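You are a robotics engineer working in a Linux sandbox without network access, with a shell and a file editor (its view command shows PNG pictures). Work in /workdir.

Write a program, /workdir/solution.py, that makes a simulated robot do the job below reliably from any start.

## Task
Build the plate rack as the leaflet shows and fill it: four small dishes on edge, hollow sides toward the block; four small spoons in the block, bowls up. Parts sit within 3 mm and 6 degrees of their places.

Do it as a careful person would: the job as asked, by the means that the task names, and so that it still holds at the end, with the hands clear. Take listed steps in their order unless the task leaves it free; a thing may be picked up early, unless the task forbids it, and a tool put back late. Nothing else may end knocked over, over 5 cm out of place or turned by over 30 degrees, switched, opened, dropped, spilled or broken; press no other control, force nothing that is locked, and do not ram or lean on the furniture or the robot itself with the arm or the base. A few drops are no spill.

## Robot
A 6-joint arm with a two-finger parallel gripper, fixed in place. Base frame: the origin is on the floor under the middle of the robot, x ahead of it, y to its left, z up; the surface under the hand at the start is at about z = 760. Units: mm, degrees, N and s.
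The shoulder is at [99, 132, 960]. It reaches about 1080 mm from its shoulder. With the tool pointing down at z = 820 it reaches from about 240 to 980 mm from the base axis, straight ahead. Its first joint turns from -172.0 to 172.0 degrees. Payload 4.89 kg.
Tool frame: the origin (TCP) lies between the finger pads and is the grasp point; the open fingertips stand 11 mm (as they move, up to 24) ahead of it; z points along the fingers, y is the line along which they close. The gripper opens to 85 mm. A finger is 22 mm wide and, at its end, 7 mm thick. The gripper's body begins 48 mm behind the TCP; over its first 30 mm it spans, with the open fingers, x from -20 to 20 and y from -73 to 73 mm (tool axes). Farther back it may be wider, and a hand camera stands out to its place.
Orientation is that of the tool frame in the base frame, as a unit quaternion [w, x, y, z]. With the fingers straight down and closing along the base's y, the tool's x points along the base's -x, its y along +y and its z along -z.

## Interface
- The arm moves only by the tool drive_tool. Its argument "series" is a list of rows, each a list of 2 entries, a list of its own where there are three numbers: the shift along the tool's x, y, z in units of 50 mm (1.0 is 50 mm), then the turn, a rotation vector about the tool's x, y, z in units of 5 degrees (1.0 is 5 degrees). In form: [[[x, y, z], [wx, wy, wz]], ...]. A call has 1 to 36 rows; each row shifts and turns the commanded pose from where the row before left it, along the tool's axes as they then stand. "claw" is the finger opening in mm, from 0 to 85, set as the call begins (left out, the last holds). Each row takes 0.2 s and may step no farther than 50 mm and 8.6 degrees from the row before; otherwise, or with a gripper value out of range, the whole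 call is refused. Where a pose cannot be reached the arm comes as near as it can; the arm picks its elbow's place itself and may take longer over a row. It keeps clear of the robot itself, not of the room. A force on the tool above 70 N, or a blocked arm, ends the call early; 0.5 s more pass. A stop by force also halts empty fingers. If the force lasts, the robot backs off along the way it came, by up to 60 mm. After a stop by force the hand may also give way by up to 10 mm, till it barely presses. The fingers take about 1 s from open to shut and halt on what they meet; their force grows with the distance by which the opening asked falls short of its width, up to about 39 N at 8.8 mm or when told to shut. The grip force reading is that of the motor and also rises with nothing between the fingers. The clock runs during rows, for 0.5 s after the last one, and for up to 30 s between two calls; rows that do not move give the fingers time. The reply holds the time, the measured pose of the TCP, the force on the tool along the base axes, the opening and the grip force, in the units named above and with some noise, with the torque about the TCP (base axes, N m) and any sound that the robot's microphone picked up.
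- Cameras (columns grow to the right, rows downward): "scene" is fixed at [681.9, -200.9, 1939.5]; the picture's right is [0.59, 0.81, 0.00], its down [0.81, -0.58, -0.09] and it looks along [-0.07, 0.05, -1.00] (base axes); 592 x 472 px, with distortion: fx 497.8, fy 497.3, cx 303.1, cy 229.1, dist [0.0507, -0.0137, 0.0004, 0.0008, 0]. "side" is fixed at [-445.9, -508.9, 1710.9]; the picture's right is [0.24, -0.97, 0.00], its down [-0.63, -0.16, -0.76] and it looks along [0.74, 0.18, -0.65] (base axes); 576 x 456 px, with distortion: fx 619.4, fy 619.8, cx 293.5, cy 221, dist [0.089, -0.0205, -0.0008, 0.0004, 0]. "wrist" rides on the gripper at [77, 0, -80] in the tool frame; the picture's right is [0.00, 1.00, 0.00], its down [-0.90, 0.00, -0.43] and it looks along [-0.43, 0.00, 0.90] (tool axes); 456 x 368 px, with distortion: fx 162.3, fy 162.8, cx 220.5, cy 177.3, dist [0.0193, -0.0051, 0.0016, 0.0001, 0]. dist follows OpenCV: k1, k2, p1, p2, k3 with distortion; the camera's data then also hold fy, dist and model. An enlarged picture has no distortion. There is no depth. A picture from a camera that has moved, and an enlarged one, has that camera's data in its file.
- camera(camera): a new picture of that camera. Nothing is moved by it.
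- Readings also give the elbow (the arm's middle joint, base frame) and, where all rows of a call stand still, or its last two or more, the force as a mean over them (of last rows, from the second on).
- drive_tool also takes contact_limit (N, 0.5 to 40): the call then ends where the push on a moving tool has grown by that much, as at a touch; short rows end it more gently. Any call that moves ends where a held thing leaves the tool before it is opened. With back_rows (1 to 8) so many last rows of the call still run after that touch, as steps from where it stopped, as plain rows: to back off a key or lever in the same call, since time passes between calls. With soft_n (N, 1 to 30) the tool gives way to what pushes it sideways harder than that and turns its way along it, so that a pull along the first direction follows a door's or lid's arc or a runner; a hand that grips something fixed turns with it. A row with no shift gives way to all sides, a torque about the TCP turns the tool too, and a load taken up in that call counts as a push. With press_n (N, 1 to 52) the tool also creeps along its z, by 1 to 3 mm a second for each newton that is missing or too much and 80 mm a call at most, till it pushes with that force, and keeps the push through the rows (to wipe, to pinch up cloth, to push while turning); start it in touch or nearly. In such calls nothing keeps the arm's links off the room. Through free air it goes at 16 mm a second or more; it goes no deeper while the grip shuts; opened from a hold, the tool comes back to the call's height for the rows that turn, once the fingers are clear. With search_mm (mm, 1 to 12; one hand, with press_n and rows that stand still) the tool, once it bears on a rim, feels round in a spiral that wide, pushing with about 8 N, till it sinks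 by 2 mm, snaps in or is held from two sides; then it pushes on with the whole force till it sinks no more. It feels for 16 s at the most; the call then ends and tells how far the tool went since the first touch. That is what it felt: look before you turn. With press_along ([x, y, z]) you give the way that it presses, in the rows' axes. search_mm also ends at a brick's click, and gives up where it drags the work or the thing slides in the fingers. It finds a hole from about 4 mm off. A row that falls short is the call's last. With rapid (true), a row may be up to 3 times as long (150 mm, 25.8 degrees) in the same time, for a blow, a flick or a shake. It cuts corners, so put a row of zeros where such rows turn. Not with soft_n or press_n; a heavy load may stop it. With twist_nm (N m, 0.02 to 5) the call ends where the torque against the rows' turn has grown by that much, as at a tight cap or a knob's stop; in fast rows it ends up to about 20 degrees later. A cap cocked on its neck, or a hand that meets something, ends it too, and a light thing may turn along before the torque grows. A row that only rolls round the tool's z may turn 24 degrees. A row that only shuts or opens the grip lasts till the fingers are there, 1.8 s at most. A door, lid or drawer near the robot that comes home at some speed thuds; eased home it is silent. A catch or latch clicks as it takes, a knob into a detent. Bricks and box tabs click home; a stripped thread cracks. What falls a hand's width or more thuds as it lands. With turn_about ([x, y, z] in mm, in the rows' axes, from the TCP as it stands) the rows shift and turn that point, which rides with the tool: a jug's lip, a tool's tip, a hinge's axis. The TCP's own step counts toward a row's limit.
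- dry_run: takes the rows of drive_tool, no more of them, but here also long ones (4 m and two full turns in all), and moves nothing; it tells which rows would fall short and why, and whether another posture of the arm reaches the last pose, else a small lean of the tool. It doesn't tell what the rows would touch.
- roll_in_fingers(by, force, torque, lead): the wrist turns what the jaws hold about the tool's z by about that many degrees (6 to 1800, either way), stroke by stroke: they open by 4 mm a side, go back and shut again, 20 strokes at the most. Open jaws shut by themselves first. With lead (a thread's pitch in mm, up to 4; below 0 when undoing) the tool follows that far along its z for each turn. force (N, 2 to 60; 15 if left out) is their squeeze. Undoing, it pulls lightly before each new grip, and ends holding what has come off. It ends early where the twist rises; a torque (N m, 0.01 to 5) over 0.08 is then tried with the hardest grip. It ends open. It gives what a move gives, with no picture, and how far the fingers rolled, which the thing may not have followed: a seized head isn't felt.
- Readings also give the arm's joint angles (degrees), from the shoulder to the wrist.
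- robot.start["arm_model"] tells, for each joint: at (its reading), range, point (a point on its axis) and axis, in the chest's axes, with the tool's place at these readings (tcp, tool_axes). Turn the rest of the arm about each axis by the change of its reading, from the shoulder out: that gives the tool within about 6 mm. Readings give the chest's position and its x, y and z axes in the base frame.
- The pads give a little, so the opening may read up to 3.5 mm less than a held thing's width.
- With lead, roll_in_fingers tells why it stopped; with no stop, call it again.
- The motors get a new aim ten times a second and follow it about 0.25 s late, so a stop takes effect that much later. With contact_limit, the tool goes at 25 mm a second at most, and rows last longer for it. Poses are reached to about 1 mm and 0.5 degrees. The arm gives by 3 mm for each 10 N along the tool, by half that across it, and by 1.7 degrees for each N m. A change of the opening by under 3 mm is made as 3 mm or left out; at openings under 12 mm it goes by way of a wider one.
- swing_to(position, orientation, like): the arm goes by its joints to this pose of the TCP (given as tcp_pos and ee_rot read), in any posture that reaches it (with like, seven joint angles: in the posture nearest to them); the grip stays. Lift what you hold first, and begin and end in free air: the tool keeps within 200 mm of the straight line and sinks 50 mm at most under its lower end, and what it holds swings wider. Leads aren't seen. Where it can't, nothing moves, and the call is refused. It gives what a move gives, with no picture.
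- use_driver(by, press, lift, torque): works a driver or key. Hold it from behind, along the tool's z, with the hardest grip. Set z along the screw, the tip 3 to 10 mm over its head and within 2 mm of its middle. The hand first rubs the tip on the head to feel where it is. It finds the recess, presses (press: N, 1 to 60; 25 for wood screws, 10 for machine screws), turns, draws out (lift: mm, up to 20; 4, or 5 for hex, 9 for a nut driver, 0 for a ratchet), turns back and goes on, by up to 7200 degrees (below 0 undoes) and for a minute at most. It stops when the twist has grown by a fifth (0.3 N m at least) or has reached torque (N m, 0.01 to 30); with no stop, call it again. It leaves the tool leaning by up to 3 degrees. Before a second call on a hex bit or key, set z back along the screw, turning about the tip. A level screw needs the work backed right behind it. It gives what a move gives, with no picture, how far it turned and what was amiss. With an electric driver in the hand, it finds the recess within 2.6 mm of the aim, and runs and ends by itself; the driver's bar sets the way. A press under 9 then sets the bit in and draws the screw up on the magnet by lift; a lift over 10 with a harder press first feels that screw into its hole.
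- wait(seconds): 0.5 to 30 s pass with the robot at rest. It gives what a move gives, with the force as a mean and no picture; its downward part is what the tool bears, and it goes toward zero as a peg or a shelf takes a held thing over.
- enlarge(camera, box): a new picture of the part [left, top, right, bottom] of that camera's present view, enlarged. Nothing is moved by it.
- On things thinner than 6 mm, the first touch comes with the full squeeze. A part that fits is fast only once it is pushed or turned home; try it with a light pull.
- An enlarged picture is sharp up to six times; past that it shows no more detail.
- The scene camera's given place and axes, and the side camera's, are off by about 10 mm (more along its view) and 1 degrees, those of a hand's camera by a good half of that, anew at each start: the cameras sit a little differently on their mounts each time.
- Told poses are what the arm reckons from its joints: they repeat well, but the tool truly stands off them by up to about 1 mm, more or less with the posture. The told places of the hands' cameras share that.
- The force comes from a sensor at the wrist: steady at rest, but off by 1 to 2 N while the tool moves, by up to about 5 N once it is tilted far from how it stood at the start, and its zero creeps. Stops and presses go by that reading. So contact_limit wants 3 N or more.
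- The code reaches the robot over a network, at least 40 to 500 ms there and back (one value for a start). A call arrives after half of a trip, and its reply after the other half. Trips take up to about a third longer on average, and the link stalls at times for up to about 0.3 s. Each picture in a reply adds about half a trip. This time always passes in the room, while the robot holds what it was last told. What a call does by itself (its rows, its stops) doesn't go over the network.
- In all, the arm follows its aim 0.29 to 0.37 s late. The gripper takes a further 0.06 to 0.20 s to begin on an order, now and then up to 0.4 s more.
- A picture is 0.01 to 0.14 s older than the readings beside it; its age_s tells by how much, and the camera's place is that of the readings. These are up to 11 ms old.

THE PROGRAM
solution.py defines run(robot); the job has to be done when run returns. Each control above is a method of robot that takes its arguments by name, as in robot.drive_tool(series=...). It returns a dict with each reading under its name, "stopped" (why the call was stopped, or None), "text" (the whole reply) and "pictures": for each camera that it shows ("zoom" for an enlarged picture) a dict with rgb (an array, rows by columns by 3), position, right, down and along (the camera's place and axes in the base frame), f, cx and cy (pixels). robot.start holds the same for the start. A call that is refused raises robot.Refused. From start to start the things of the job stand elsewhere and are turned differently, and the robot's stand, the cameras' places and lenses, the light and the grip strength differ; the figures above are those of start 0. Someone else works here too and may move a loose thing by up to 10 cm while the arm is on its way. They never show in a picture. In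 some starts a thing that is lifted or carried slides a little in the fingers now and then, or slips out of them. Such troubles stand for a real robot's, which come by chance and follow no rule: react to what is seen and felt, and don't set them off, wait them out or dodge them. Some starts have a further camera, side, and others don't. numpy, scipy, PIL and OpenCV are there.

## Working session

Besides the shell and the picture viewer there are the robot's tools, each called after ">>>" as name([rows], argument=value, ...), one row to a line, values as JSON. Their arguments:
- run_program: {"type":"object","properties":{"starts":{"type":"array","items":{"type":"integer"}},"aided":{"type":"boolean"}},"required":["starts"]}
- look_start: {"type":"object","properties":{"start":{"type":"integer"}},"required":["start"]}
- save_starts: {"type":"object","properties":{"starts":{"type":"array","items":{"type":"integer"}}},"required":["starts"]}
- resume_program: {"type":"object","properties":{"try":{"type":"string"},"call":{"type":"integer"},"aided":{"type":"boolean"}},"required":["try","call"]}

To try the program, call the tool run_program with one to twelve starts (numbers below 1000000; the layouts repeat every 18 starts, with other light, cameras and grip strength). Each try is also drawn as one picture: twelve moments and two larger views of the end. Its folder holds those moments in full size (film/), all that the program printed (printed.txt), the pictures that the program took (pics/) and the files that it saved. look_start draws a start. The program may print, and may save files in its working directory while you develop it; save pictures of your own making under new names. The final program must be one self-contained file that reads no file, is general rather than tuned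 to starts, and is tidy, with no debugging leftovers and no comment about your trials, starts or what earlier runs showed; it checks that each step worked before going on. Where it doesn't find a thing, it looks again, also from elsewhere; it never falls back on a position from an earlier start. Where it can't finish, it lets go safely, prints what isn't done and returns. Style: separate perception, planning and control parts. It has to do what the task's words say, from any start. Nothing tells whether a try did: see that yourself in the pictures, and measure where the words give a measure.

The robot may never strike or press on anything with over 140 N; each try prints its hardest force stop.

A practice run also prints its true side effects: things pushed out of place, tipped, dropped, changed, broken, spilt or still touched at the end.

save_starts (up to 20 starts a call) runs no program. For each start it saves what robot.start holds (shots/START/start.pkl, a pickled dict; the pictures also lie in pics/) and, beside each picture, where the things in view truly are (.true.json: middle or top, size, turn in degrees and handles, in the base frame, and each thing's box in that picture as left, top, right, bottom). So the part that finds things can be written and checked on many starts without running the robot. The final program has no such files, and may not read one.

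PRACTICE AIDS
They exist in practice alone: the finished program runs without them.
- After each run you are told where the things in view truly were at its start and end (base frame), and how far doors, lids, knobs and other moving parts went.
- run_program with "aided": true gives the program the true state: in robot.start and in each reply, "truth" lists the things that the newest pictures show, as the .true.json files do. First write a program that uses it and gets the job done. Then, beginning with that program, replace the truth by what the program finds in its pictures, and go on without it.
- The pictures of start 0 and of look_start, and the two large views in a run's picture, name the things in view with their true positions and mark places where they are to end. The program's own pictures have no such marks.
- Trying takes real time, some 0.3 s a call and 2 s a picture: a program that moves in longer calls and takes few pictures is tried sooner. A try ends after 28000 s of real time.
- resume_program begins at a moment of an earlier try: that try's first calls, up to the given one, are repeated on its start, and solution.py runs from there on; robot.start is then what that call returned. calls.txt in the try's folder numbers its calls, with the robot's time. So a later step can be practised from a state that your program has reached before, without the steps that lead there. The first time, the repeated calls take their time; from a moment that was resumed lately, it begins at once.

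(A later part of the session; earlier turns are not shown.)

```bash
cd /workdir; cat src/30_planning.py
```

```text
# ----------------------------------------------------------------------------------------
# Planning: the arm's postures, what is in its way, routes and grasps
# ----------------------------------------------------------------------------------------


class Posture(NamedTuple):
    angles: np.ndarray      # the first joint, the wrist's pitch and roll, and the last joint
    limbs: np.ndarray       # balls that cover the arm
    spare: float            # the angle that is left to the nearest limit


class Kinematics:
    """The arm with its elbow up, from the model that the robot gives of itself."""

    def __init__(self, start):
        model = start['arm_model']
        chest = pose(np.array(start['chest axes']).T, start['chest position'])
        self.foot, shoulder, _, elbow, forearm, link, wrist = apply(chest, model['point'])
        left = chest[:3, :3] @ model['axis'][1]
        self.shoulder_side, self.elbow_side, self.wrist_side = np.array([shoulder, elbow, wrist]) @ left - self.foot @ left
        self.upper_arm = np.linalg.norm(np.cross(elbow - shoulder, left))
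        self.forearm = np.linalg.norm(np.cross(forearm - elbow, left))
        pointing = chest[:3, :3] @ model['axis'][6]
        self.link = np.linalg.norm(np.cross(wrist - link, pointing))
        self.hand = (apply(chest, model['tcp']) - link) @ pointing
        self.low, self.high = np.delete(np.array(model['range']), 2, 0).T
        self.stand = [Solid(shift(self.foot - 50 * UP), (72, 72, 120), True),
                      Solid(shift(self.foot - [110, 0, 260]), (210, 130, 100))]

    @staticmethod
    def attitude(angles):
        swing, pitch, roll, spin = angles
        return turn(UP, swing) @ turn(EY, -pitch) @ turn(EX, roll) @ TOOL_DOWN @ turn(UP, spin)

    def posture(self, tool):
        """The arm's posture at a pose of the tool, or None if that is out of its range."""
        x, z = tool[:3, 0], tool[:3, 2]
        wrist = tool[:3, 3] - self.hand * z - self.foot
        reach = np.hypot(wrist[0], wrist[1])
        if reach < self.wrist_side + 40:
            return None
        swing = bearing(wrist) - np.degrees(np.arcsin(self.wrist_side / reach))
        ahead, left = heading(swing), heading(swing + 90)
        roll = np.degrees(np.arcsin(np.clip(z @ left, -1, 1)))
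        if abs(roll) > 80:
            return None
        link = unit(np.cross(z, left))
        pitch = bearing([link @ ahead, link[2]])
        spin = bearing([-link @ x, np.cross(link, z) @ x])
        joint = wrist - self.link * link
        span = np.hypot(joint @ ahead, joint[2])
        bend = (span ** 2 - self.upper_arm ** 2 - self.forearm ** 2) / (2 * self.upper_arm * self.forearm)
        if abs(bend) >= 1:
            return None
        bend = np.arccos(bend)
        lean = np.arctan2(joint @ ahead, joint[2]) - np.arctan2(np.sin(bend), self.upper_arm / self.forearm + np.cos(bend))
        joints = np.array([swing, np.degrees(lean), np.degrees(bend), np.degrees(lean + bend) + pitch, 90 + roll, spin])
        spare = min(*joints - self.low, *self.high - joints, joints[2] - 11, 75 - abs(roll))
        if spare < -3:
            return None
        elbow = self.upper_arm * (np.sin(lean) * ahead + np.cos(lean) * UP)
        end = joint - (self.wrist_side - self.elbow_side) * left
        limbs = np.r_[beads(self.shoulder_side * left, elbow + self.shoulder_side * left, 9, 55),
                      beads(elbow + self.elbow_side * left, end, 11, 43),
                      beads(end - 22 * left, joint, 5, 44),
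                      beads(joint - 22 * link, wrist, 4, 44)]
        return Posture(np.array([swing, pitch, roll, spin]), moved_balls(shift(self.foot), limbs), spare)


def gap_between(first, second):
    apart_by = np.linalg.norm(first[:, None, :3] - second[None, :, :3], axis=2)
    return (apart_by - first[:, None, 3] - second[None, :, 3]).min()


class Planner:
    """Judges poses and finds routes among the solids that it is given, for the arm and its load."""

    def __init__(self, kinematics, solids, load=None):
        self.kinematics, self.solids, self.load = kinematics, solids, load

    def clearance(self, tool, extras=None):
        """The least gap that the arm leaves, with further balls that ride with the tool.

        A joint's limit counts like a thing in the way.  The load's gap counts twice, so that it is carried low.
        """
        posture = self.kinematics.posture(tool)
        if posture is None:
            return -np.inf
        limbs = posture.limbs
        hand = moved_balls(tool, PALM if extras is None else np.r_[PALM, extras])
        gaps = [distances(np.r_[limbs[9:], hand], self.solids).min(),
                distances(np.r_[limbs[16:], hand], self.kinematics.stand).min(),
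                gap_between(limbs[:20], hand[3:]),
                gap_between(limbs[:9], np.r_[limbs[24:], hand[:3]]) + 10,
                8 * (posture.spare - 4)]
        if self.load:
            carried = moved_balls(tool @ self.load.pose, self.load.kind.balls)
            gaps += [2 * distances(carried, self.solids + self.kinematics.stand).min(), gap_between(limbs[:20], carried)]
        return min(gaps)

    def lifted(self, tool, height):
        """The pose raised to the height, and drawn in toward the robot as far as its reach demands."""
        raised = shift(0, 0, max(height - tool[2, 3], 0)) @ tool
        for back in range(0, 300, 15) if height > tool[2, 3] else []:
            choice = shift(-back * level(tool[:3, 3] - self.kinematics.foot)) @ raised
            posture = self.kinematics.posture(choice)
            if posture and posture.spare > 7:
                return choice
        return raised

    def path(self, start, goal, height, bulge):
        """Poses that rise to the height, cross while the wrist turns, and sink, with eased corners."""
        ends = [self.kinematics.posture(tool) for tool in (start, goal)]
        a, b = start[:3, 3], goal[:3, 3]
        spin = apart(start, goal)[1] if None in ends else np.abs(ends[1].angles - ends[0].angles)[1:].sum()
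        over_a, over_b = (self.lifted(tool, height)[:3, 3] for tool in (start, goal))
        middle = (over_a + over_b) / 2 + bulge * level(a + b)
        keys = np.c_[[a, over_a, middle, over_b, b], [0, 0, 0.5, 1, 1]]
        steps = np.diff(keys, axis=0)
        times = np.r_[0, np.cumsum(np.maximum(np.linalg.norm(steps[:, :3], axis=1) / 38, steps[:, 3] * spin / 6))]
        marks = np.linspace(0, times[-1], int(np.ceil(times[-1])) + 1)
        keys = np.array([np.interp(marks, times + 1e-9 * np.arange(5), column) for column in keys.T]).T
        keys = ndimage.convolve1d(np.r_[keys, keys[-1:]], [0.25, 0.5, 0.25], axis=0, mode='nearest')
        poses = []
        for *place, share in keys:
            attitude = blend(start, goal, share) if None in ends else \
                self.kinematics.attitude((1 - share) * ends[0].angles + share * ends[1].angles)
            poses.append(pose(attitude[:3, :3], place))
        return poses

    def routes(self, start, goal, extras):
        """Free routes between two poses, the short and roomy ones first."""
        limits = [max(self.clearance(tool, extras), -60) for tool in (start, goal)]
        if limits[1] < -2:
            return
        top = max(start[2, 3], goal[2, 3])
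        shapes = [(-np.inf, 0)] + [(top + rise, bulge) for bulge in (0, -90, 90) for rise in (0, 20, 45, 80, 130, 200, 300)]
        tight = []
        for shape in shapes:
            poses = self.path(start, goal, *shape)
            checked = poses + [blend(a, b, 0.5) for a, b in zip([start] + poses, poses)]
            wanted = np.full(len(checked), 30.0)
            for end, limit in zip((start, goal), limits):
                aside = [np.hypot(*(tool - end)[:2, 3]) + 2 * apart(end, tool)[1] for tool in checked]
                wanted = np.minimum(wanted, limit + np.array(aside) / 4 - 2)
            gaps = np.array([self.clearance(tool, extras) for tool in checked])
            if np.all(gaps >= wanted):
                yield poses
            elif np.all(gaps >= np.minimum(wanted, 10)):
                tight.append((np.min(gaps - wanted), poses))
        for _, poses in sorted(tight, key=lambda entry: -entry[0]):
            yield poses

    def viewpoints(self, mount, target, distance, extras):
        """Pairs of poses that see the target from two sides, the nearest and most upright first."""
        slants = [(0, 0)] + [(degrees, way) for degrees in (20, 40) for way in range(0, 360, 45)]
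        wishes = sorted(itertools.product((0, 180, 45, -45, 90, -90, 135, -135), slants),
                        key=lambda wish: min(abs(wish[0]), 190 - abs(wish[0])) + 3 * wish[1][0])
        for further, (spin, (degrees, way)) in itertools.product((0, 80, 170), wishes):
            middle = turn(heading(way), degrees) @ frame([0, 0, 0], -UP, -level(target)) @ turn(UP, spin)
            pair = [view_pose(mount, target, distance + further, middle @ turn(EX, side)) for side in (14, -14)]
            if all(self.clearance(tool, extras) > 22 for tool in pair):
                yield pair

    def vantages(self, mount, target, distance, azimuth, extras):
        """Poses that look down on the target at a slant, from about that direction."""
        for slant, aside, spin in itertools.product((45, 35, 25), (0, 12, -12), (0, 180, 60, -60, 120, -120)):
            way = heading(azimuth + aside)
            attitude = turn(np.cross(UP, way), slant) @ frame([0, 0, 0], -UP, -way) @ turn(UP, spin)
            tool = view_pose(mount, target, distance, attitude)
            if self.clearance(tool, extras) > 22:
                yield tool

    def circuit(self, mount, target, distance, extras):
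        """Poses that see the target from all round, with the hand turned in different ways."""
        for index, spin in enumerate((-80, 0, 0, 80, 150)):
            upright = frame([0, 0, 0], -UP, -level(target)) @ turn(UP, spin)
            for tilt, aside in itertools.product((25, 12), (0, 40, -40, 80, -80, 120, -120)):
                attitude = turn(heading(bearing(target) + 144 * index + aside), tilt) @ upright
                tool = view_pose(mount, target, distance, attitude)
                if self.clearance(tool, extras) > 22:
                    yield tool
                    break


def view_pose(mount, target, distance, attitude):
    """The tool's pose that shows the target clear of the fingers, along the attitude's z."""
    axes = (attitude @ turn(EY, 6))[:3, :3]
    return pose(axes, target - distance * attitude[:3, 2] - axes @ mount[:3, 3])


class Bench:
    """What is known of the table: the base with the parts on it, the leaflet, and the loose things."""

    def __init__(self):
        self.table, self.base, self.leaflet = TABLE, None, None
        self.built, self.loose, self.row = [], [], [-350, 350]
        self.vacated, self.phantoms, self.failed_grasps = [], [], []

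    def free_places(self, kind=None):
        return [place for place in PLACES if kind in (None, place.kind) and place not in self.built]

    def next_place(self):
        """The leaflet's order; spoons go in from the robot's side, so the farthest slot comes first."""
        places = self.free_places(self.free_places()[0].kind)
        return max(places, key=lambda place: np.linalg.norm((self.base @ place.pose)[:2, 3]) * (place.kind is SPOON))

    def rack(self):
        return [Thing(BASE, self.base)] + [Thing(place.kind, self.base @ place.pose) for place in self.built]

    def doubts(self, thing):
        """How often a near look showed no such thing there."""
        return sum(other.kind is thing.kind and apart(other.pose, thing.pose)[0] < 20 for other in self.phantoms)

    def lacks(self, kind):
        return sum(thing.kind is kind and not self.doubts(thing) for thing in self.loose) < len(self.free_places(kind))

    def admit(self, things):
        """Takes up those of the things, which are of one kind, that are likeliest to be real and meant for the rack."""
        others = self.rack() + [Thing(LEAFLET, self.leaflet)]
        for thing in sorted(things, key=lambda thing: thing.lie.least - thing.quality + 0.2 * self.doubts(thing)):
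            aside, behind, _ = apply(inverse(self.leaflet), thing.points.mean(0))
            wanted = sum(other.kind is thing.kind for other in self.loose) <= len(self.free_places(thing.kind))
            if wanted and thing.quality > thing.lie.least and behind < 250 and not thing.clashes(others + self.loose):
                self.loose.append(thing)
                self.row.append(aside)

    def things(self, without=None):
        """The solids of all that stands up from the table."""
        if self.leaflet is None:
            return [Solid(shift(0, 0, self.table), (3000, 3000, LEAFLET_HEIGHT + 10))]
        return self.outskirts() + bulk_of(thing for thing in self.rack() + [Thing(LEAFLET, self.leaflet)] + self.loose
                                          if thing is not without)

    def outskirts(self):
        """The table behind the leaflet and beyond the ends of the row of parts counts as cluttered."""
        return [Solid(self.leaflet @ shift(x, y, 0), (500, 500, LEAFLET_HEIGHT))
                for x, y in ((min(self.row) - 650, 470), (max(self.row) + 615, 470), (0, 790))]

    def solids(self, without=None):
        boards = Solid(shift(0, 0, self.table + BOARD - 100), (3000, 3000, 100))
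        sockets = [SOCKETS._replace(pose=thing.pose @ SOCKETS.pose) for thing in self.vacated if thing.kind is DIVIDER]
        return [boards] + sockets + self.things(without)


class Grasp(NamedTuple):
    """The tool's pose on a thing, the thing's pose in the tool once it is lifted, and what speaks against it."""
    tool: np.ndarray
    held: np.ndarray
    opening: float
    cost: float
    slack: float = 3    # how far short of that pose the hand may be stopped


def firm_grasp(tool, *details):
    return Grasp(tool, inverse(tool), *details)


def divider_grasps(where):
    """On the top bar, leaning so that the camera sees the legs from the side; one that lies flat is pinched from above."""
    def on_bar(spot, lean, pitch, way, depth):
        return shift(spot) @ turn(EX, lean) @ frame([0, 0, 0], -UP, way) @ turn(EY, pitch) @ shift(0, 0, depth - fingertip(0))

    for side, way in itertools.product((1, -1), (EX, -EX)):
        for pitch in (0, 20, -20):
            yield firm_grasp(on_bar([0, 0, 0], 20 * side, pitch, way, 18), 20, abs(pitch) / 3)
        for x, lean in itertools.product((0, 28, -28), (35, 45, 55, 65, 75)):
            yield firm_grasp(on_bar([x, 0, 0], lean * side, 0, way, 16), 16, lean / 5 + abs(x) / 7, 9)
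        for x, z, lean in itertools.product((0, 28, -28), (0, -CROSSBAR), range(50, 131, 10)):
            tool = on_bar([x, 0, z], lean * side, 0, way, 8)
            slant = angle_between((where @ tool)[:3, 2], -UP)
            if slant < 25:
                yield firm_grasp(tool, 16, (8 if z else 45) + slant / 2 + abs(x) / 7, 6.3)


def divider_rests(bench):
    """Flat on the base with the top bar jutting out over an edge, where a finger can get under it."""
    edges = [([x, 75 * side, WIRE], side * EY) for x in (80, 50, 20, -10, -40, -70) for side in (1, -1)]
    edges += [([150 * side, 0, WIRE], side * EX) for side in (1, -1)]
    return [frame(edge + 33 * outward, outward, np.cross(outward, UP)) for edge, outward in edges]


def spoon_rests(bench):
    """Where spoons were laid out."""
    return [inverse(bench.base) @ thing.pose for thing in bench.vacated if thing.kind is SPOON]


def block_grasps(where):
    for pitch, offset, way in itertools.product((0, 20, -20), (0, 25, -25), (EX, -EX)):
        tool = frame([offset, 0, -4], -UP, way) @ turn(EY, pitch)
        yield firm_grasp(tool, 58, abs(pitch) / 4 + abs(offset) / 4)


def dish_grasps(where, tilt=48, opening=16):
    """Leaning outward, one finger low under the brim and one over it; the brim then turns flat to the pads."""
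    sin, cos = np.sin(np.radians(tilt)), np.cos(np.radians(tilt))
    middle = ((RIM + BRIM) * cos + 1.5 * sin) / 2
    depth = (DISH_HEIGHT - 1 - (middle + opening / 2 + 7) * sin) / cos
    for direction, side in itertools.product(range(0, 360, 12), (1, -1)):
        outward = heading(direction)
        along, across = -(sin * outward + cos * UP), cos * outward - sin * UP
        tool = frame(middle * across + (depth - fingertip(opening)) * along, along, side * np.cross(across, along))
        held = frame([0, -side, fingertip(2) + BRIM + 0.5], -side * EY, -UP)
        yield Grasp(tool, held, opening, -20 * (where[2, :3] @ outward))


def spoon_grasps(where, opening=19):
    """On the edges of the handle, best leaning over the bowl; on a flat top the fingers' corners will do."""
    for tilt, way in [(tilt, UP) for tilt in (50, 55, 45, 60)] + list(itertools.product((0, 25, -25), (EX, -EX))):
        along = rotation(EY * tilt) @ -UP
        corner = FINGER_WIDTH / 2 * abs(along[0])
        height = min(1, corner - 5)
        tool = frame([-19, 0, height] - fingertip(opening) * along, along, way)
        cost = abs(tilt - 50) / 2 if way is UP else 8 + abs(tilt) / 4 - 2 * way[0]
        for twin in SPOON.twins:
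            if (where @ twin)[2, 2] > 0:
                yield firm_grasp(twin @ tool, opening, cost, (height - corner - 1.5) / along[2])


class Handling(NamedTuple):
    """How a kind of part is taken and set down."""
    grasps: Callable
    width: float        # the opening at which the fingers hold it
    play: tuple         # how far it may sit off in the fingers: shifts and turns in its own axes
    hover: float        # the height above its place at which it is clear of the rack
    way_in: tuple       # steps from there to just over its seat: along the base, and up
    push: float         # the force with which it may be pushed in
    search: float       # how far round the hand may feel for its seat
    short: float        # how far above its place the hand has to stop
    slack: float        # how much higher still it may be let go
    release: float      # the opening that lets it go
    nip: float = 0      # the opening to which the fingers shut until it has begun to rise
    lift: float = 35    # how far it is raised before it is carried
    rests: Callable = None  # gives poses, in the base's axes, in which it can be laid down to be taken anew


HANDLING = {
    DIVIDER: Handling(divider_grasps, 2 * WIRE, play=(2, 0.4, 1, 2, 1, 0.2), hover=30, way_in=((0, HOLE_DEPTH + 4),),
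                      push=8, search=2.5, short=-3, slack=7, release=14, rests=divider_rests),
    BLOCK: Handling(block_grasps, BLOCK_WIDTH, play=(2, 0.3, 1, 0.3, 2, 0.2), hover=30, way_in=((0, DOWEL_HEIGHT + 4),),
                    push=8, search=2.5, short=-3, slack=4.5, release=60),
    DISH: Handling(dish_grasps, 2.2, play=(0, 0, 0.3, 0.5, 0.5, 2),
                   hover=135, way_in=((-6.7, 128), (-6.7, 108.5), (3.8, 108), (3.3, 14), (0, 12)),
                   push=8, search=0, short=-4, slack=16, release=12.5, nip=7.5, lift=115),
    SPOON: Handling(spoon_grasps, HANDLE_WIDTH - 0.5, play=(2, 0.3, 0.3, 0.5, 2, 0.5), hover=70, way_in=((0, SLOT_DEPTH + 4),),
                    push=4, search=0, short=4, slack=6, release=19, rests=spoon_rests)}


class Plan(NamedTuple):
    """A grasp, the motions that raise the thing, and the pose on the base to which it goes: its place, or else a rest."""
    merit: float
    grasp: Grasp
    way_up: list
    goal: np.ndarray
    direct: bool


def way_up(kind, where, direct):
    """A lying divider would turn in the fingers, so on the way to its place it is first tipped up on its legs."""
    slant, motions = angle_between(where[:3, 2], UP), [np.eye(4)]
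    if kind is DIVIDER and direct and slant > 30:
        motions = [shift(0, 0, 3) @ turn_at(apply(where, -LEG * UP), np.cross(where[:3, 2], UP), degrees)
                   for degrees in np.linspace(0, slant - 25, 6)[1:]]
    return motions + [shift(0, 0, 25) @ motions[-1]]


class GraspPlanner:
    """Finds the ways to take one loose thing."""

    def __init__(self, kinematics, bench, thing):
        self.kinematics, self.bench, self.thing, self.kind = kinematics, bench, thing, thing.kind
        self.planner, self.others = Planner(kinematics, bench.solids(thing)), bench.things(thing)

    def room_to_take(self, where, grasp, motions):
        tool, clearance = where @ grasp.tool, self.planner.clearance
        shallow = tool @ shift(0, 0, -grasp.slack)
        if apply(shallow, finger_corners(grasp.opening))[:, 2].min() < min(self.bench.table + BOARD, self.kind.lowest(where)) - 1:
            return -np.inf
        return min(clearance(tool) + 8, clearance(tool @ shift(0, 0, -40)), clearance(shift(0, 0, 105) @ motions[-1] @ tool),
                   *(clearance(motion @ tool) + 8 for motion in motions[2:-1:2]),
                   2 * distances(moved_balls(shallow, fingers(grasp.opening)), self.others).min() + 16)

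    def room_to_set(self, tool, grasp):
        clearance = self.planner.clearance
        return min(clearance(shift(0, 0, 20) @ tool, fingers(grasp.opening)) + 10, clearance(tool) + 8,
                   clearance(tool @ shift(0, 0, -30)) + 25, clearance(shift(0, 0, 130) @ tool))

    def between(self, where, goals, direct):
        """The plans that bring the thing from a pose to one of the goals, the best first; each goal comes with its cost."""
        plans, motions = [], way_up(self.kind, where, direct)
        for grasp in HANDLING[self.kind].grasps(where) if goals else []:
            taking, room = where @ grasp.tool, self.room_to_take(where, grasp, motions)
            failures = sum(np.max(apart(taking, tool) / np.array([25, 8])) < 1 for tool in self.bench.failed_grasps)
            for (cost, goal), twin in itertools.product(goals if room > 4 else [], self.kind.twins):
                setting = self.bench.base @ goal @ twin @ inverse(grasp.held)
                least = min(room, self.room_to_set(setting, grasp), 28)
                if least > 4:
                    first, last = (self.kinematics.posture(tool).angles[1:] for tool in (taking, setting))
                    effort = np.abs(last - first).sum() / 50 + (abs(first[2]) + abs(last[2])) / 100
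                    plans.append(Plan(least - effort - cost - grasp.cost - 12 * failures, grasp, motions, goal @ twin, direct))
        return sorted(plans, key=lambda plan: -plan.merit)

    def gap(self, goal, solids):
        return distances(moved_balls(self.bench.base @ goal, self.kind.balls), solids).min()

    def plans(self, place, rested):
        """The plans for a place; a thing that no good grasp takes there goes to a rest from which one does."""
        loose = bulk_of(thing for thing in self.bench.loose if thing is not self.thing)
        goals, rests = [(0, place.pose)] if self.gap(place.pose, loose) > 0 else [], HANDLING[self.kind].rests
        plans = self.between(self.thing.pose, goals, True)
        if not rests or plans and plans[0].merit > (-25 if rested else -5):
            return plans
        onward = [(15 - plan.merit, rest) for rest in rests(self.bench) if self.gap(shift(0, 0, 5) @ rest, self.others) > 3
                  for plan in self.between(self.bench.base @ rest, goals, True)[:1]]
        plans += self.between(self.thing.pose, sorted(onward, key=lambda entry: entry[0])[:4], False)
        return sorted(plans, key=lambda plan: -plan.merit)
```

```bash
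cd /workdir; cat src/40_control.py src/50_scout.py
```

```text
# ----------------------------------------------------------------------------------------
# Control: the arm and its camera
# ----------------------------------------------------------------------------------------


class Mishap(Exception):
    """A step did not go as it should."""


class Arm:
    """Moves the tool and keeps track of the pose that it was last told to take."""

    def __init__(self, robot):
        self.robot, self.reading = robot, robot.start
        self.aim = self.tool

    @property
    def tool(self):
        w, x, y, z = self.reading['ee_rot']
        return pose(Rotation.from_quat([x, y, z, w]).as_matrix(), self.reading['tcp_pos'])

    @property
    def opening(self):
        return self.reading['width']

    def rows(self, poses):
        steps = [inverse(a) @ b for a, b in zip([self.aim] + poses, poses)]
        return [[(step[:3, 3] / 50).tolist(), (rotation_vector(step) / 5).tolist()] for step in steps]

    def can_follow(self, poses):
        every = len(poses) // 36 + 1
        return 'would fall short' not in self.robot.dry_run(series=self.rows(poses[::-every][::-1]))

    def follow(self, poses, **options):
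        """Goes through the poses; tells whether nothing stopped the arm."""
        while poses:
            batch, poses = poses[:36], poses[36:]
            try:
                self.reading = self.robot.drive_tool(series=self.rows(batch), **options)
            except self.robot.Refused as refusal:
                raise Mishap(f'a move was refused: {refusal}') from refusal
            if self.reading['stopped']:
                self.aim = self.tool
                return False
            self.aim = batch[-1]
        return True

    def travel(self, poses, step=48, **options):
        """A long move through free air that has to arrive."""
        for _ in range(3):
            rows = lines([self.aim] + poses, step, 8)
            if not self.follow(rows + rows[-1:], **options):
                raise Mishap(f'the arm was stopped: {self.reading["stopped"]}')
            distance, angle = apart(self.tool, poses[-1])
            if distance < 4 and angle < 2:
                self.aim = blend(self.aim, self.tool, 0.4)
                return
            self.aim, poses = self.tool, poses[-1:]
        raise Mishap('the arm fell short')

    def move(self, goal, step=20, **options):
        return self.follow(line(self.aim, goal, step, step / 4), **options)

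    def creep(self, goal, near=1.5, push=8):
        """Feels its way toward the goal; tells whether it came that near to it."""
        for force in (4, push):
            arrived = self.move(goal, 3, contact_limit=force)
            if arrived or apart(self.tool, goal)[0] < near:
                break
        self.rest()
        return apart(self.tool, goal)[0] < near + arrived

    def search(self, width, push):
        """Pushes down and feels round in a spiral until the load sinks."""
        self.follow([self.aim] * 2, press_n=push, search_mm=width, press_along=(-self.aim[2, :3]).tolist())
        self.aim = self.tool
        self.rest()

    def settle(self, goal, points, tolerance=0.5):
        """Corrects the pose until these points of the tool are where the goal has them."""
        for _ in range(5):
            if np.linalg.norm(apply(goal, points) - apply(self.tool, points), axis=1).max() < tolerance:
                break
            self.aim = blend(self.aim, self.tool, 0.5)
            self.move(goal, 8)

    def grip(self, opening):
        self.follow([self.aim], claw=opening)
        self.rest()

    def rest(self):
        self.follow([self.aim])


def told_eye(picture):
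    return frame(picture['position'], picture['along'], picture['right'])


class Camera:
    """The camera on the hand, and where on the hand it is believed to sit."""

    def __init__(self, arm):
        self.arm, self.mount, self.offsets = arm, HAND_CAMERA, []
        self.whole = arm.robot.start['pictures'].get('wrist') or arm.robot.camera(camera='wrist')['pictures']['wrist']

    def look(self, points=None):
        """A new picture, enlarged to the points if some are given."""
        tool = self.arm.tool
        whole = View(self.whole, tool @ self.mount)
        pixels = whole.project(points) if points is not None else np.array([[0, 0], whole.size])
        low = np.clip(pixels.min(0) - 3, 0, whole.size - 40)
        high = np.clip(pixels.max(0) + 3, low + 40, whole.size)
        picture = self.arm.robot.enlarge(camera='wrist', box=[*map(float, low), *map(float, high)])['pictures']['zoom']
        exact = told_eye(picture) @ inverse(HAND_CAMERA)
        self.offsets.append(tool[:3, 3] - exact[:3, 3])
        exact = shift(np.mean(self.offsets[-12:], axis=0)) @ exact
        return View(picture, exact @ self.mount, exact, self.arm.opening)


class Pilot:
    """Takes the tool along free routes, with its load: a thing whose pose is given in the tool's axes."""

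    def __init__(self, arm, bench):
        self.arm, self.bench, self.load = arm, bench, None
        self.kinematics = Kinematics(arm.robot.start)

    @property
    def planner(self):
        return Planner(self.kinematics, self.bench.solids(), self.load)

    def extras(self, opening=None):
        """The balls that cover the fingers, as they are and at another opening."""
        return np.concatenate([fingers(width) for width in (self.arm.opening, opening) if width is not None])

    def go(self, goal, opening=None):
        """Tells whether there was a route to the goal."""
        options = {'step': 20} if self.load else {} if opening is None else {'claw': opening}
        for poses in itertools.islice(self.planner.routes(self.arm.aim, goal, self.extras(opening)), 4):
            if self.arm.can_follow(poses):
                self.arm.travel(poses, **options)
                return True
        return False

    def withdraw(self, goal):
        """Goes straight toward the goal for as long as the arm itself has room."""
        clearance = Planner(self.kinematics, self.bench.solids()).clearance
        self.arm.follow(list(itertools.takewhile(lambda tool: clearance(tool) > -25, line(self.arm.aim, goal, 9, 2))))

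    def rise(self):
        self.withdraw(self.planner.lifted(self.arm.aim, min(self.bench.table + 300, self.arm.aim[2, 3] + 130)))


# ----------------------------------------------------------------------------------------
# The job: looking round
# ----------------------------------------------------------------------------------------


class Scout:
    """Takes the camera round the table and keeps the bench up to date."""

    def __init__(self, pilot):
        self.pilot, self.arm, self.bench, self.camera = pilot, pilot.arm, pilot.bench, Camera(pilot.arm)

    def begin(self):
        rise = max(self.bench.table + 400 - self.arm.aim[2, 3], 1)
        self.arm.travel([shift(0, 0, rise) @ self.arm.aim], claw=85)
        self.seek_base()
        self.calibrate(470)
        self.survey()
        self.calibrate(230)

    def overlook(self, spot, half):
        """A picture from high above of the square round a spot, or None if the arm can't get there."""
        for lean in (0.15, 0.35, 0.55, 0.75):
            attitude = frame(spot, lean * level(spot) - UP, -level(spot))
            tool = view_pose(self.camera.mount, spot, 480 * np.hypot(1, lean), attitude)
            if self.pilot.planner.clearance(tool) > 22 and self.pilot.go(tool, 85):
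                return self.camera.look(apply(frame(spot, UP, level(spot)), corners([-half, half], [-half, half], [0])))
        return None

    def seek_base(self):
        """Looks where the overhead camera suggests the base, then all round."""
        picture = self.arm.robot.camera(camera='scene')['pictures']['scene']
        view, top = View(picture, told_eye(picture)), shift(0, 0, self.bench.table + BASE_HEIGHT)
        hints = Survey([view], view.on_plane(view.centre, top)[0], 650).candidates(BASE.outline, top, range(0, 180, 3), 2)
        ring = [apply(top, radius * heading(degrees)) for radius in (550, 800) for degrees in range(-90, 91, 30)]
        for spot in [hint[:3, 3] for _, hint in hints] + ring:
            view = self.overlook(spot, 240)
            sighting = view and sight_base(view, spot)
            if sighting:
                self.bench.base = sighting.pose
                return
        raise Mishap('the base was not found')

    def calibrate(self, distance):
        """Measures the camera's mount and the base's pose together, on the base's holes."""
        bench = self.bench
        for _ in range(4):
            sightings = []
            for tool in self.pilot.planner.circuit(self.camera.mount, bench.base[:3, 3], distance, self.pilot.extras()):
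                if self.pilot.go(tool):
                    sighting = sight_base(self.camera.look(BASE.hull(bench.base, distance / 10)), bench.base[:3, 3])
                    if sighting:
                        bench.base = sighting.pose
                        sightings.append(sighting)
            if len(sightings) < 4:
                self.seek_base()
                continue
            mount, base, error = calibrate(sightings, bench.base)
            if error < distance / 300:
                self.camera.mount, bench.base, bench.table = mount, base, base[2, 3] - BASE_HEIGHT
                return
        raise Mishap('the hand camera could not be measured')

    def sweep(self, further, count):
        """Pictures along an arc round the robot that runs so much further out than the base."""
        middle = self.bench.base[:3, 3]
        radius = np.hypot(*middle[:2]) + further
        angles = bearing(middle) + np.degrees(170 / radius) * np.arange(-count, count + 1)
        if bearing(self.arm.aim[:3, 3]) > bearing(middle):
            angles = angles[::-1]
        views = [self.overlook(radius * heading(degrees) + middle[2] * UP, 230) for degrees in angles]
        return [view for view in views if view]

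    def survey(self, upset=None):
        """Finds the leaflet and the loose parts, of which one kind may have fallen; looks on while some are lacking."""
        bench, views = self.bench, self.sweep(0, 3)
        for further in (260, -130, 400):
            views += self.sweep(further, 3)
            if bench.leaflet is None:
                found = find(Survey(views, bench.base[:3, 3], 400), LEAFLET, LAID_OUT[LEAFLET], bench.table, 5)
                bench.leaflet = found[0].pose if found else None
            if bench.leaflet is not None:
                self.take_stock(Survey(views, bench.base[:3, 3], 720), upset)
                if not any(map(bench.lacks, HANDLING)):
                    return
        if bench.leaflet is None:
            raise Mishap('the leaflet was not found')

    def take_stock(self, survey, upset):
        """Lists the loose things.  Those that have stayed come first, then the plainest kinds; they rule out others in their room."""
        bench = self.bench
        known, bench.loose = [thing for thing in bench.loose if not bench.doubts(thing)], []
        bench.admit([examine(survey.views, thing.kind, thing.lie, thing.pose) for thing in known])
        for kind in (BLOCK, DISH, SPOON, DIVIDER):
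            if kind is upset or bench.lacks(kind):
                lies = [LAID_OUT[kind], FALLEN[kind]] if kind in FALLEN and upset else [LAID_OUT[kind]]
                bench.admit([thing for lie in lies for thing in find(survey, kind, lie, bench.table, 16 if len(lie.poses) < 2 else 10)])

    def find_base(self):
        """Measures the base anew, with whatever is on it."""
        bench = self.bench
        tops = [moved_outline(place.pose, BLOCK.outline) for place in bench.built if place.kind is BLOCK]
        rack = Kind('rack', np.concatenate([BASE.outline] + tops), [])
        lie = LAID_OUT[BASE]._replace(turns=range(0, 360, 3), least=0.35)
        found = find(Survey(self.sweep(0, 1), bench.base[:3, 3], 400), rack, lie, bench.table, 5)
        if not found:
            raise Mishap('the base was not found again')
        bench.base = min((found[0].pose @ twin for twin in BASE.twins), key=lambda where: apart(where, bench.base)[1])
        first, second = (fit_rack([view], bench.base, bench.built).pose for view in self.views_of(BASE.hull(bench.base, 10), 330))
        bench.base = blend(first, second, 0.5)

    def views_of(self, points, distance, opening=None):
        """Two near pictures of the points, from different sides."""
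        target = points.mean(0)
        pairs = self.pilot.planner.viewpoints(self.camera.mount, target, distance, self.pilot.extras(opening))
        for pair in itertools.islice(pairs, 8):
            pair.sort(key=lambda tool: apart(tool, self.arm.aim)[0])
            views = [self.camera.look(points) for tool in pair if self.pilot.go(tool, opening)]
            if len(views) == 2:
                return views
        raise Mishap('no way was found to a near view')

    def inspect(self, thing):
        """Measures a loose thing from near by; tells whether it is there."""
        views = self.views_of(thing.kind.hull(thing.pose, 12), 220, 20)
        result = max((fit(views, thing.kind.outline, where, thing.lie.spread) for where in lookalikes(thing.kind, thing.pose)),
                     key=lambda result: result.quality)
        if result.quality < 0.75 * thing.lie.least:
            self.bench.loose.remove(thing)
            self.bench.phantoms.append(thing)
            return False
        thing.pose = result.pose
        return True

    def confirm(self, thing):
        """Checks from where the hand is that the thing has stayed in its place."""
        view = self.camera.look(thing.kind.hull(thing.pose, 8))
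        if fit([view], thing.kind.outline, thing.pose, (1, 1, 1, 0.5, 0.5, 0.5), (4, 2), 0.7).quality < 0.3:
            self.bench.phantoms.append(thing)
            raise Mishap('it is no longer where it was seen')

    def follow_base(self, least=0.0):
        """Keeps up with the base, which slides easily; shifts below 'least' are put down to the view."""
        bench = self.bench
        result = fit_rack([self.camera.look(BASE.hull(bench.base, 10))], bench.base, bench.built)
        if result.quality < 0.48:
            raise Mishap('the base has moved')
        if np.abs(BASE.hull(result.pose) - BASE.hull(bench.base)).max() > least:
            bench.base = result.pose

    def sight_slots(self):
        """The base's pose as the block's slots show it from here."""
        base, seat = self.bench.base, STEPS[1][0].pose
        view = self.camera.look(BLOCK.hull(base @ seat, 10))
        result = fit([view], moved_outline(seat, BLOCK.outline), base, (2, 2, 0, 0, 0, 1), about=base @ seat)
        if result.quality < 0.35:
            raise Mishap('the base has moved')
        return result.pose

    def view_load(self):
        load = self.pilot.load
        if load.kind is not SPOON:
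            return self.camera.look(load.kind.hull(self.arm.tool @ load.pose, 25))
        view = self.camera.look(apply(self.arm.tool @ load.pose, corners([-85, 45], [-10, 10], [-8, 8])))
        view.opening = None
        return view

    def check_load(self):
        """Measures how the load sits in the fingers."""
        load, view = self.pilot.load, self.view_load()
        result = fit_held(view, load.kind, view.tool @ load.pose, HANDLING[load.kind].play)
        if result.quality < 0.3:
            raise Mishap(f'the {load.kind.name} is not seen in the fingers')
        load.pose = inverse(view.tool) @ result.pose

    def load_stays(self, place):
        """Tells whether the load, sunk into its place, still sits in the fingers as it did."""
        load, view = self.pilot.load, self.view_load()
        where = view.tool @ load.pose
        rows = above(self.bench.base[2, 3] + place.sunk, where, held_outline(load.kind, apply(inverse(where), view.eye[:3, 3])))
        return fit([view], rows, where, (2, 1, 1, 2, 2, 1), (5, 2), 0.7).quality > 0.3

    def view_from(self, azimuth, points):
        """A slanting picture of the points, or None if the arm can't get there."""
        tools = self.pilot.planner.vantages(self.camera.mount, points.mean(0), 290, azimuth, self.pilot.extras())
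        return self.camera.look(points) if any(map(self.pilot.go, itertools.islice(tools, 6))) else None

    def review(self, kind):
        """Looks at the rack from two sides and notes which of the places for a kind are filled."""
        bench, places = self.bench, [place for place in PLACES if place.kind is kind]
        points = np.concatenate([kind.hull(bench.base @ place.pose, 15) for place in places])
        front = bearing(bench.base[:3, 1] * np.sign(apply(inverse(bench.base), self.pilot.kinematics.foot)[1]))
        views = [view for view in (self.view_from(front + aside, points) for aside in (45, -45)) if view]
        if not views:
            raise Mishap('no way was found to a view of the rack')
        bench.built = [place for place in bench.built if place.kind is not kind]
        bench.built += [place for place in places if stands(views, place, bench.base) > STANDING[kind]]
```

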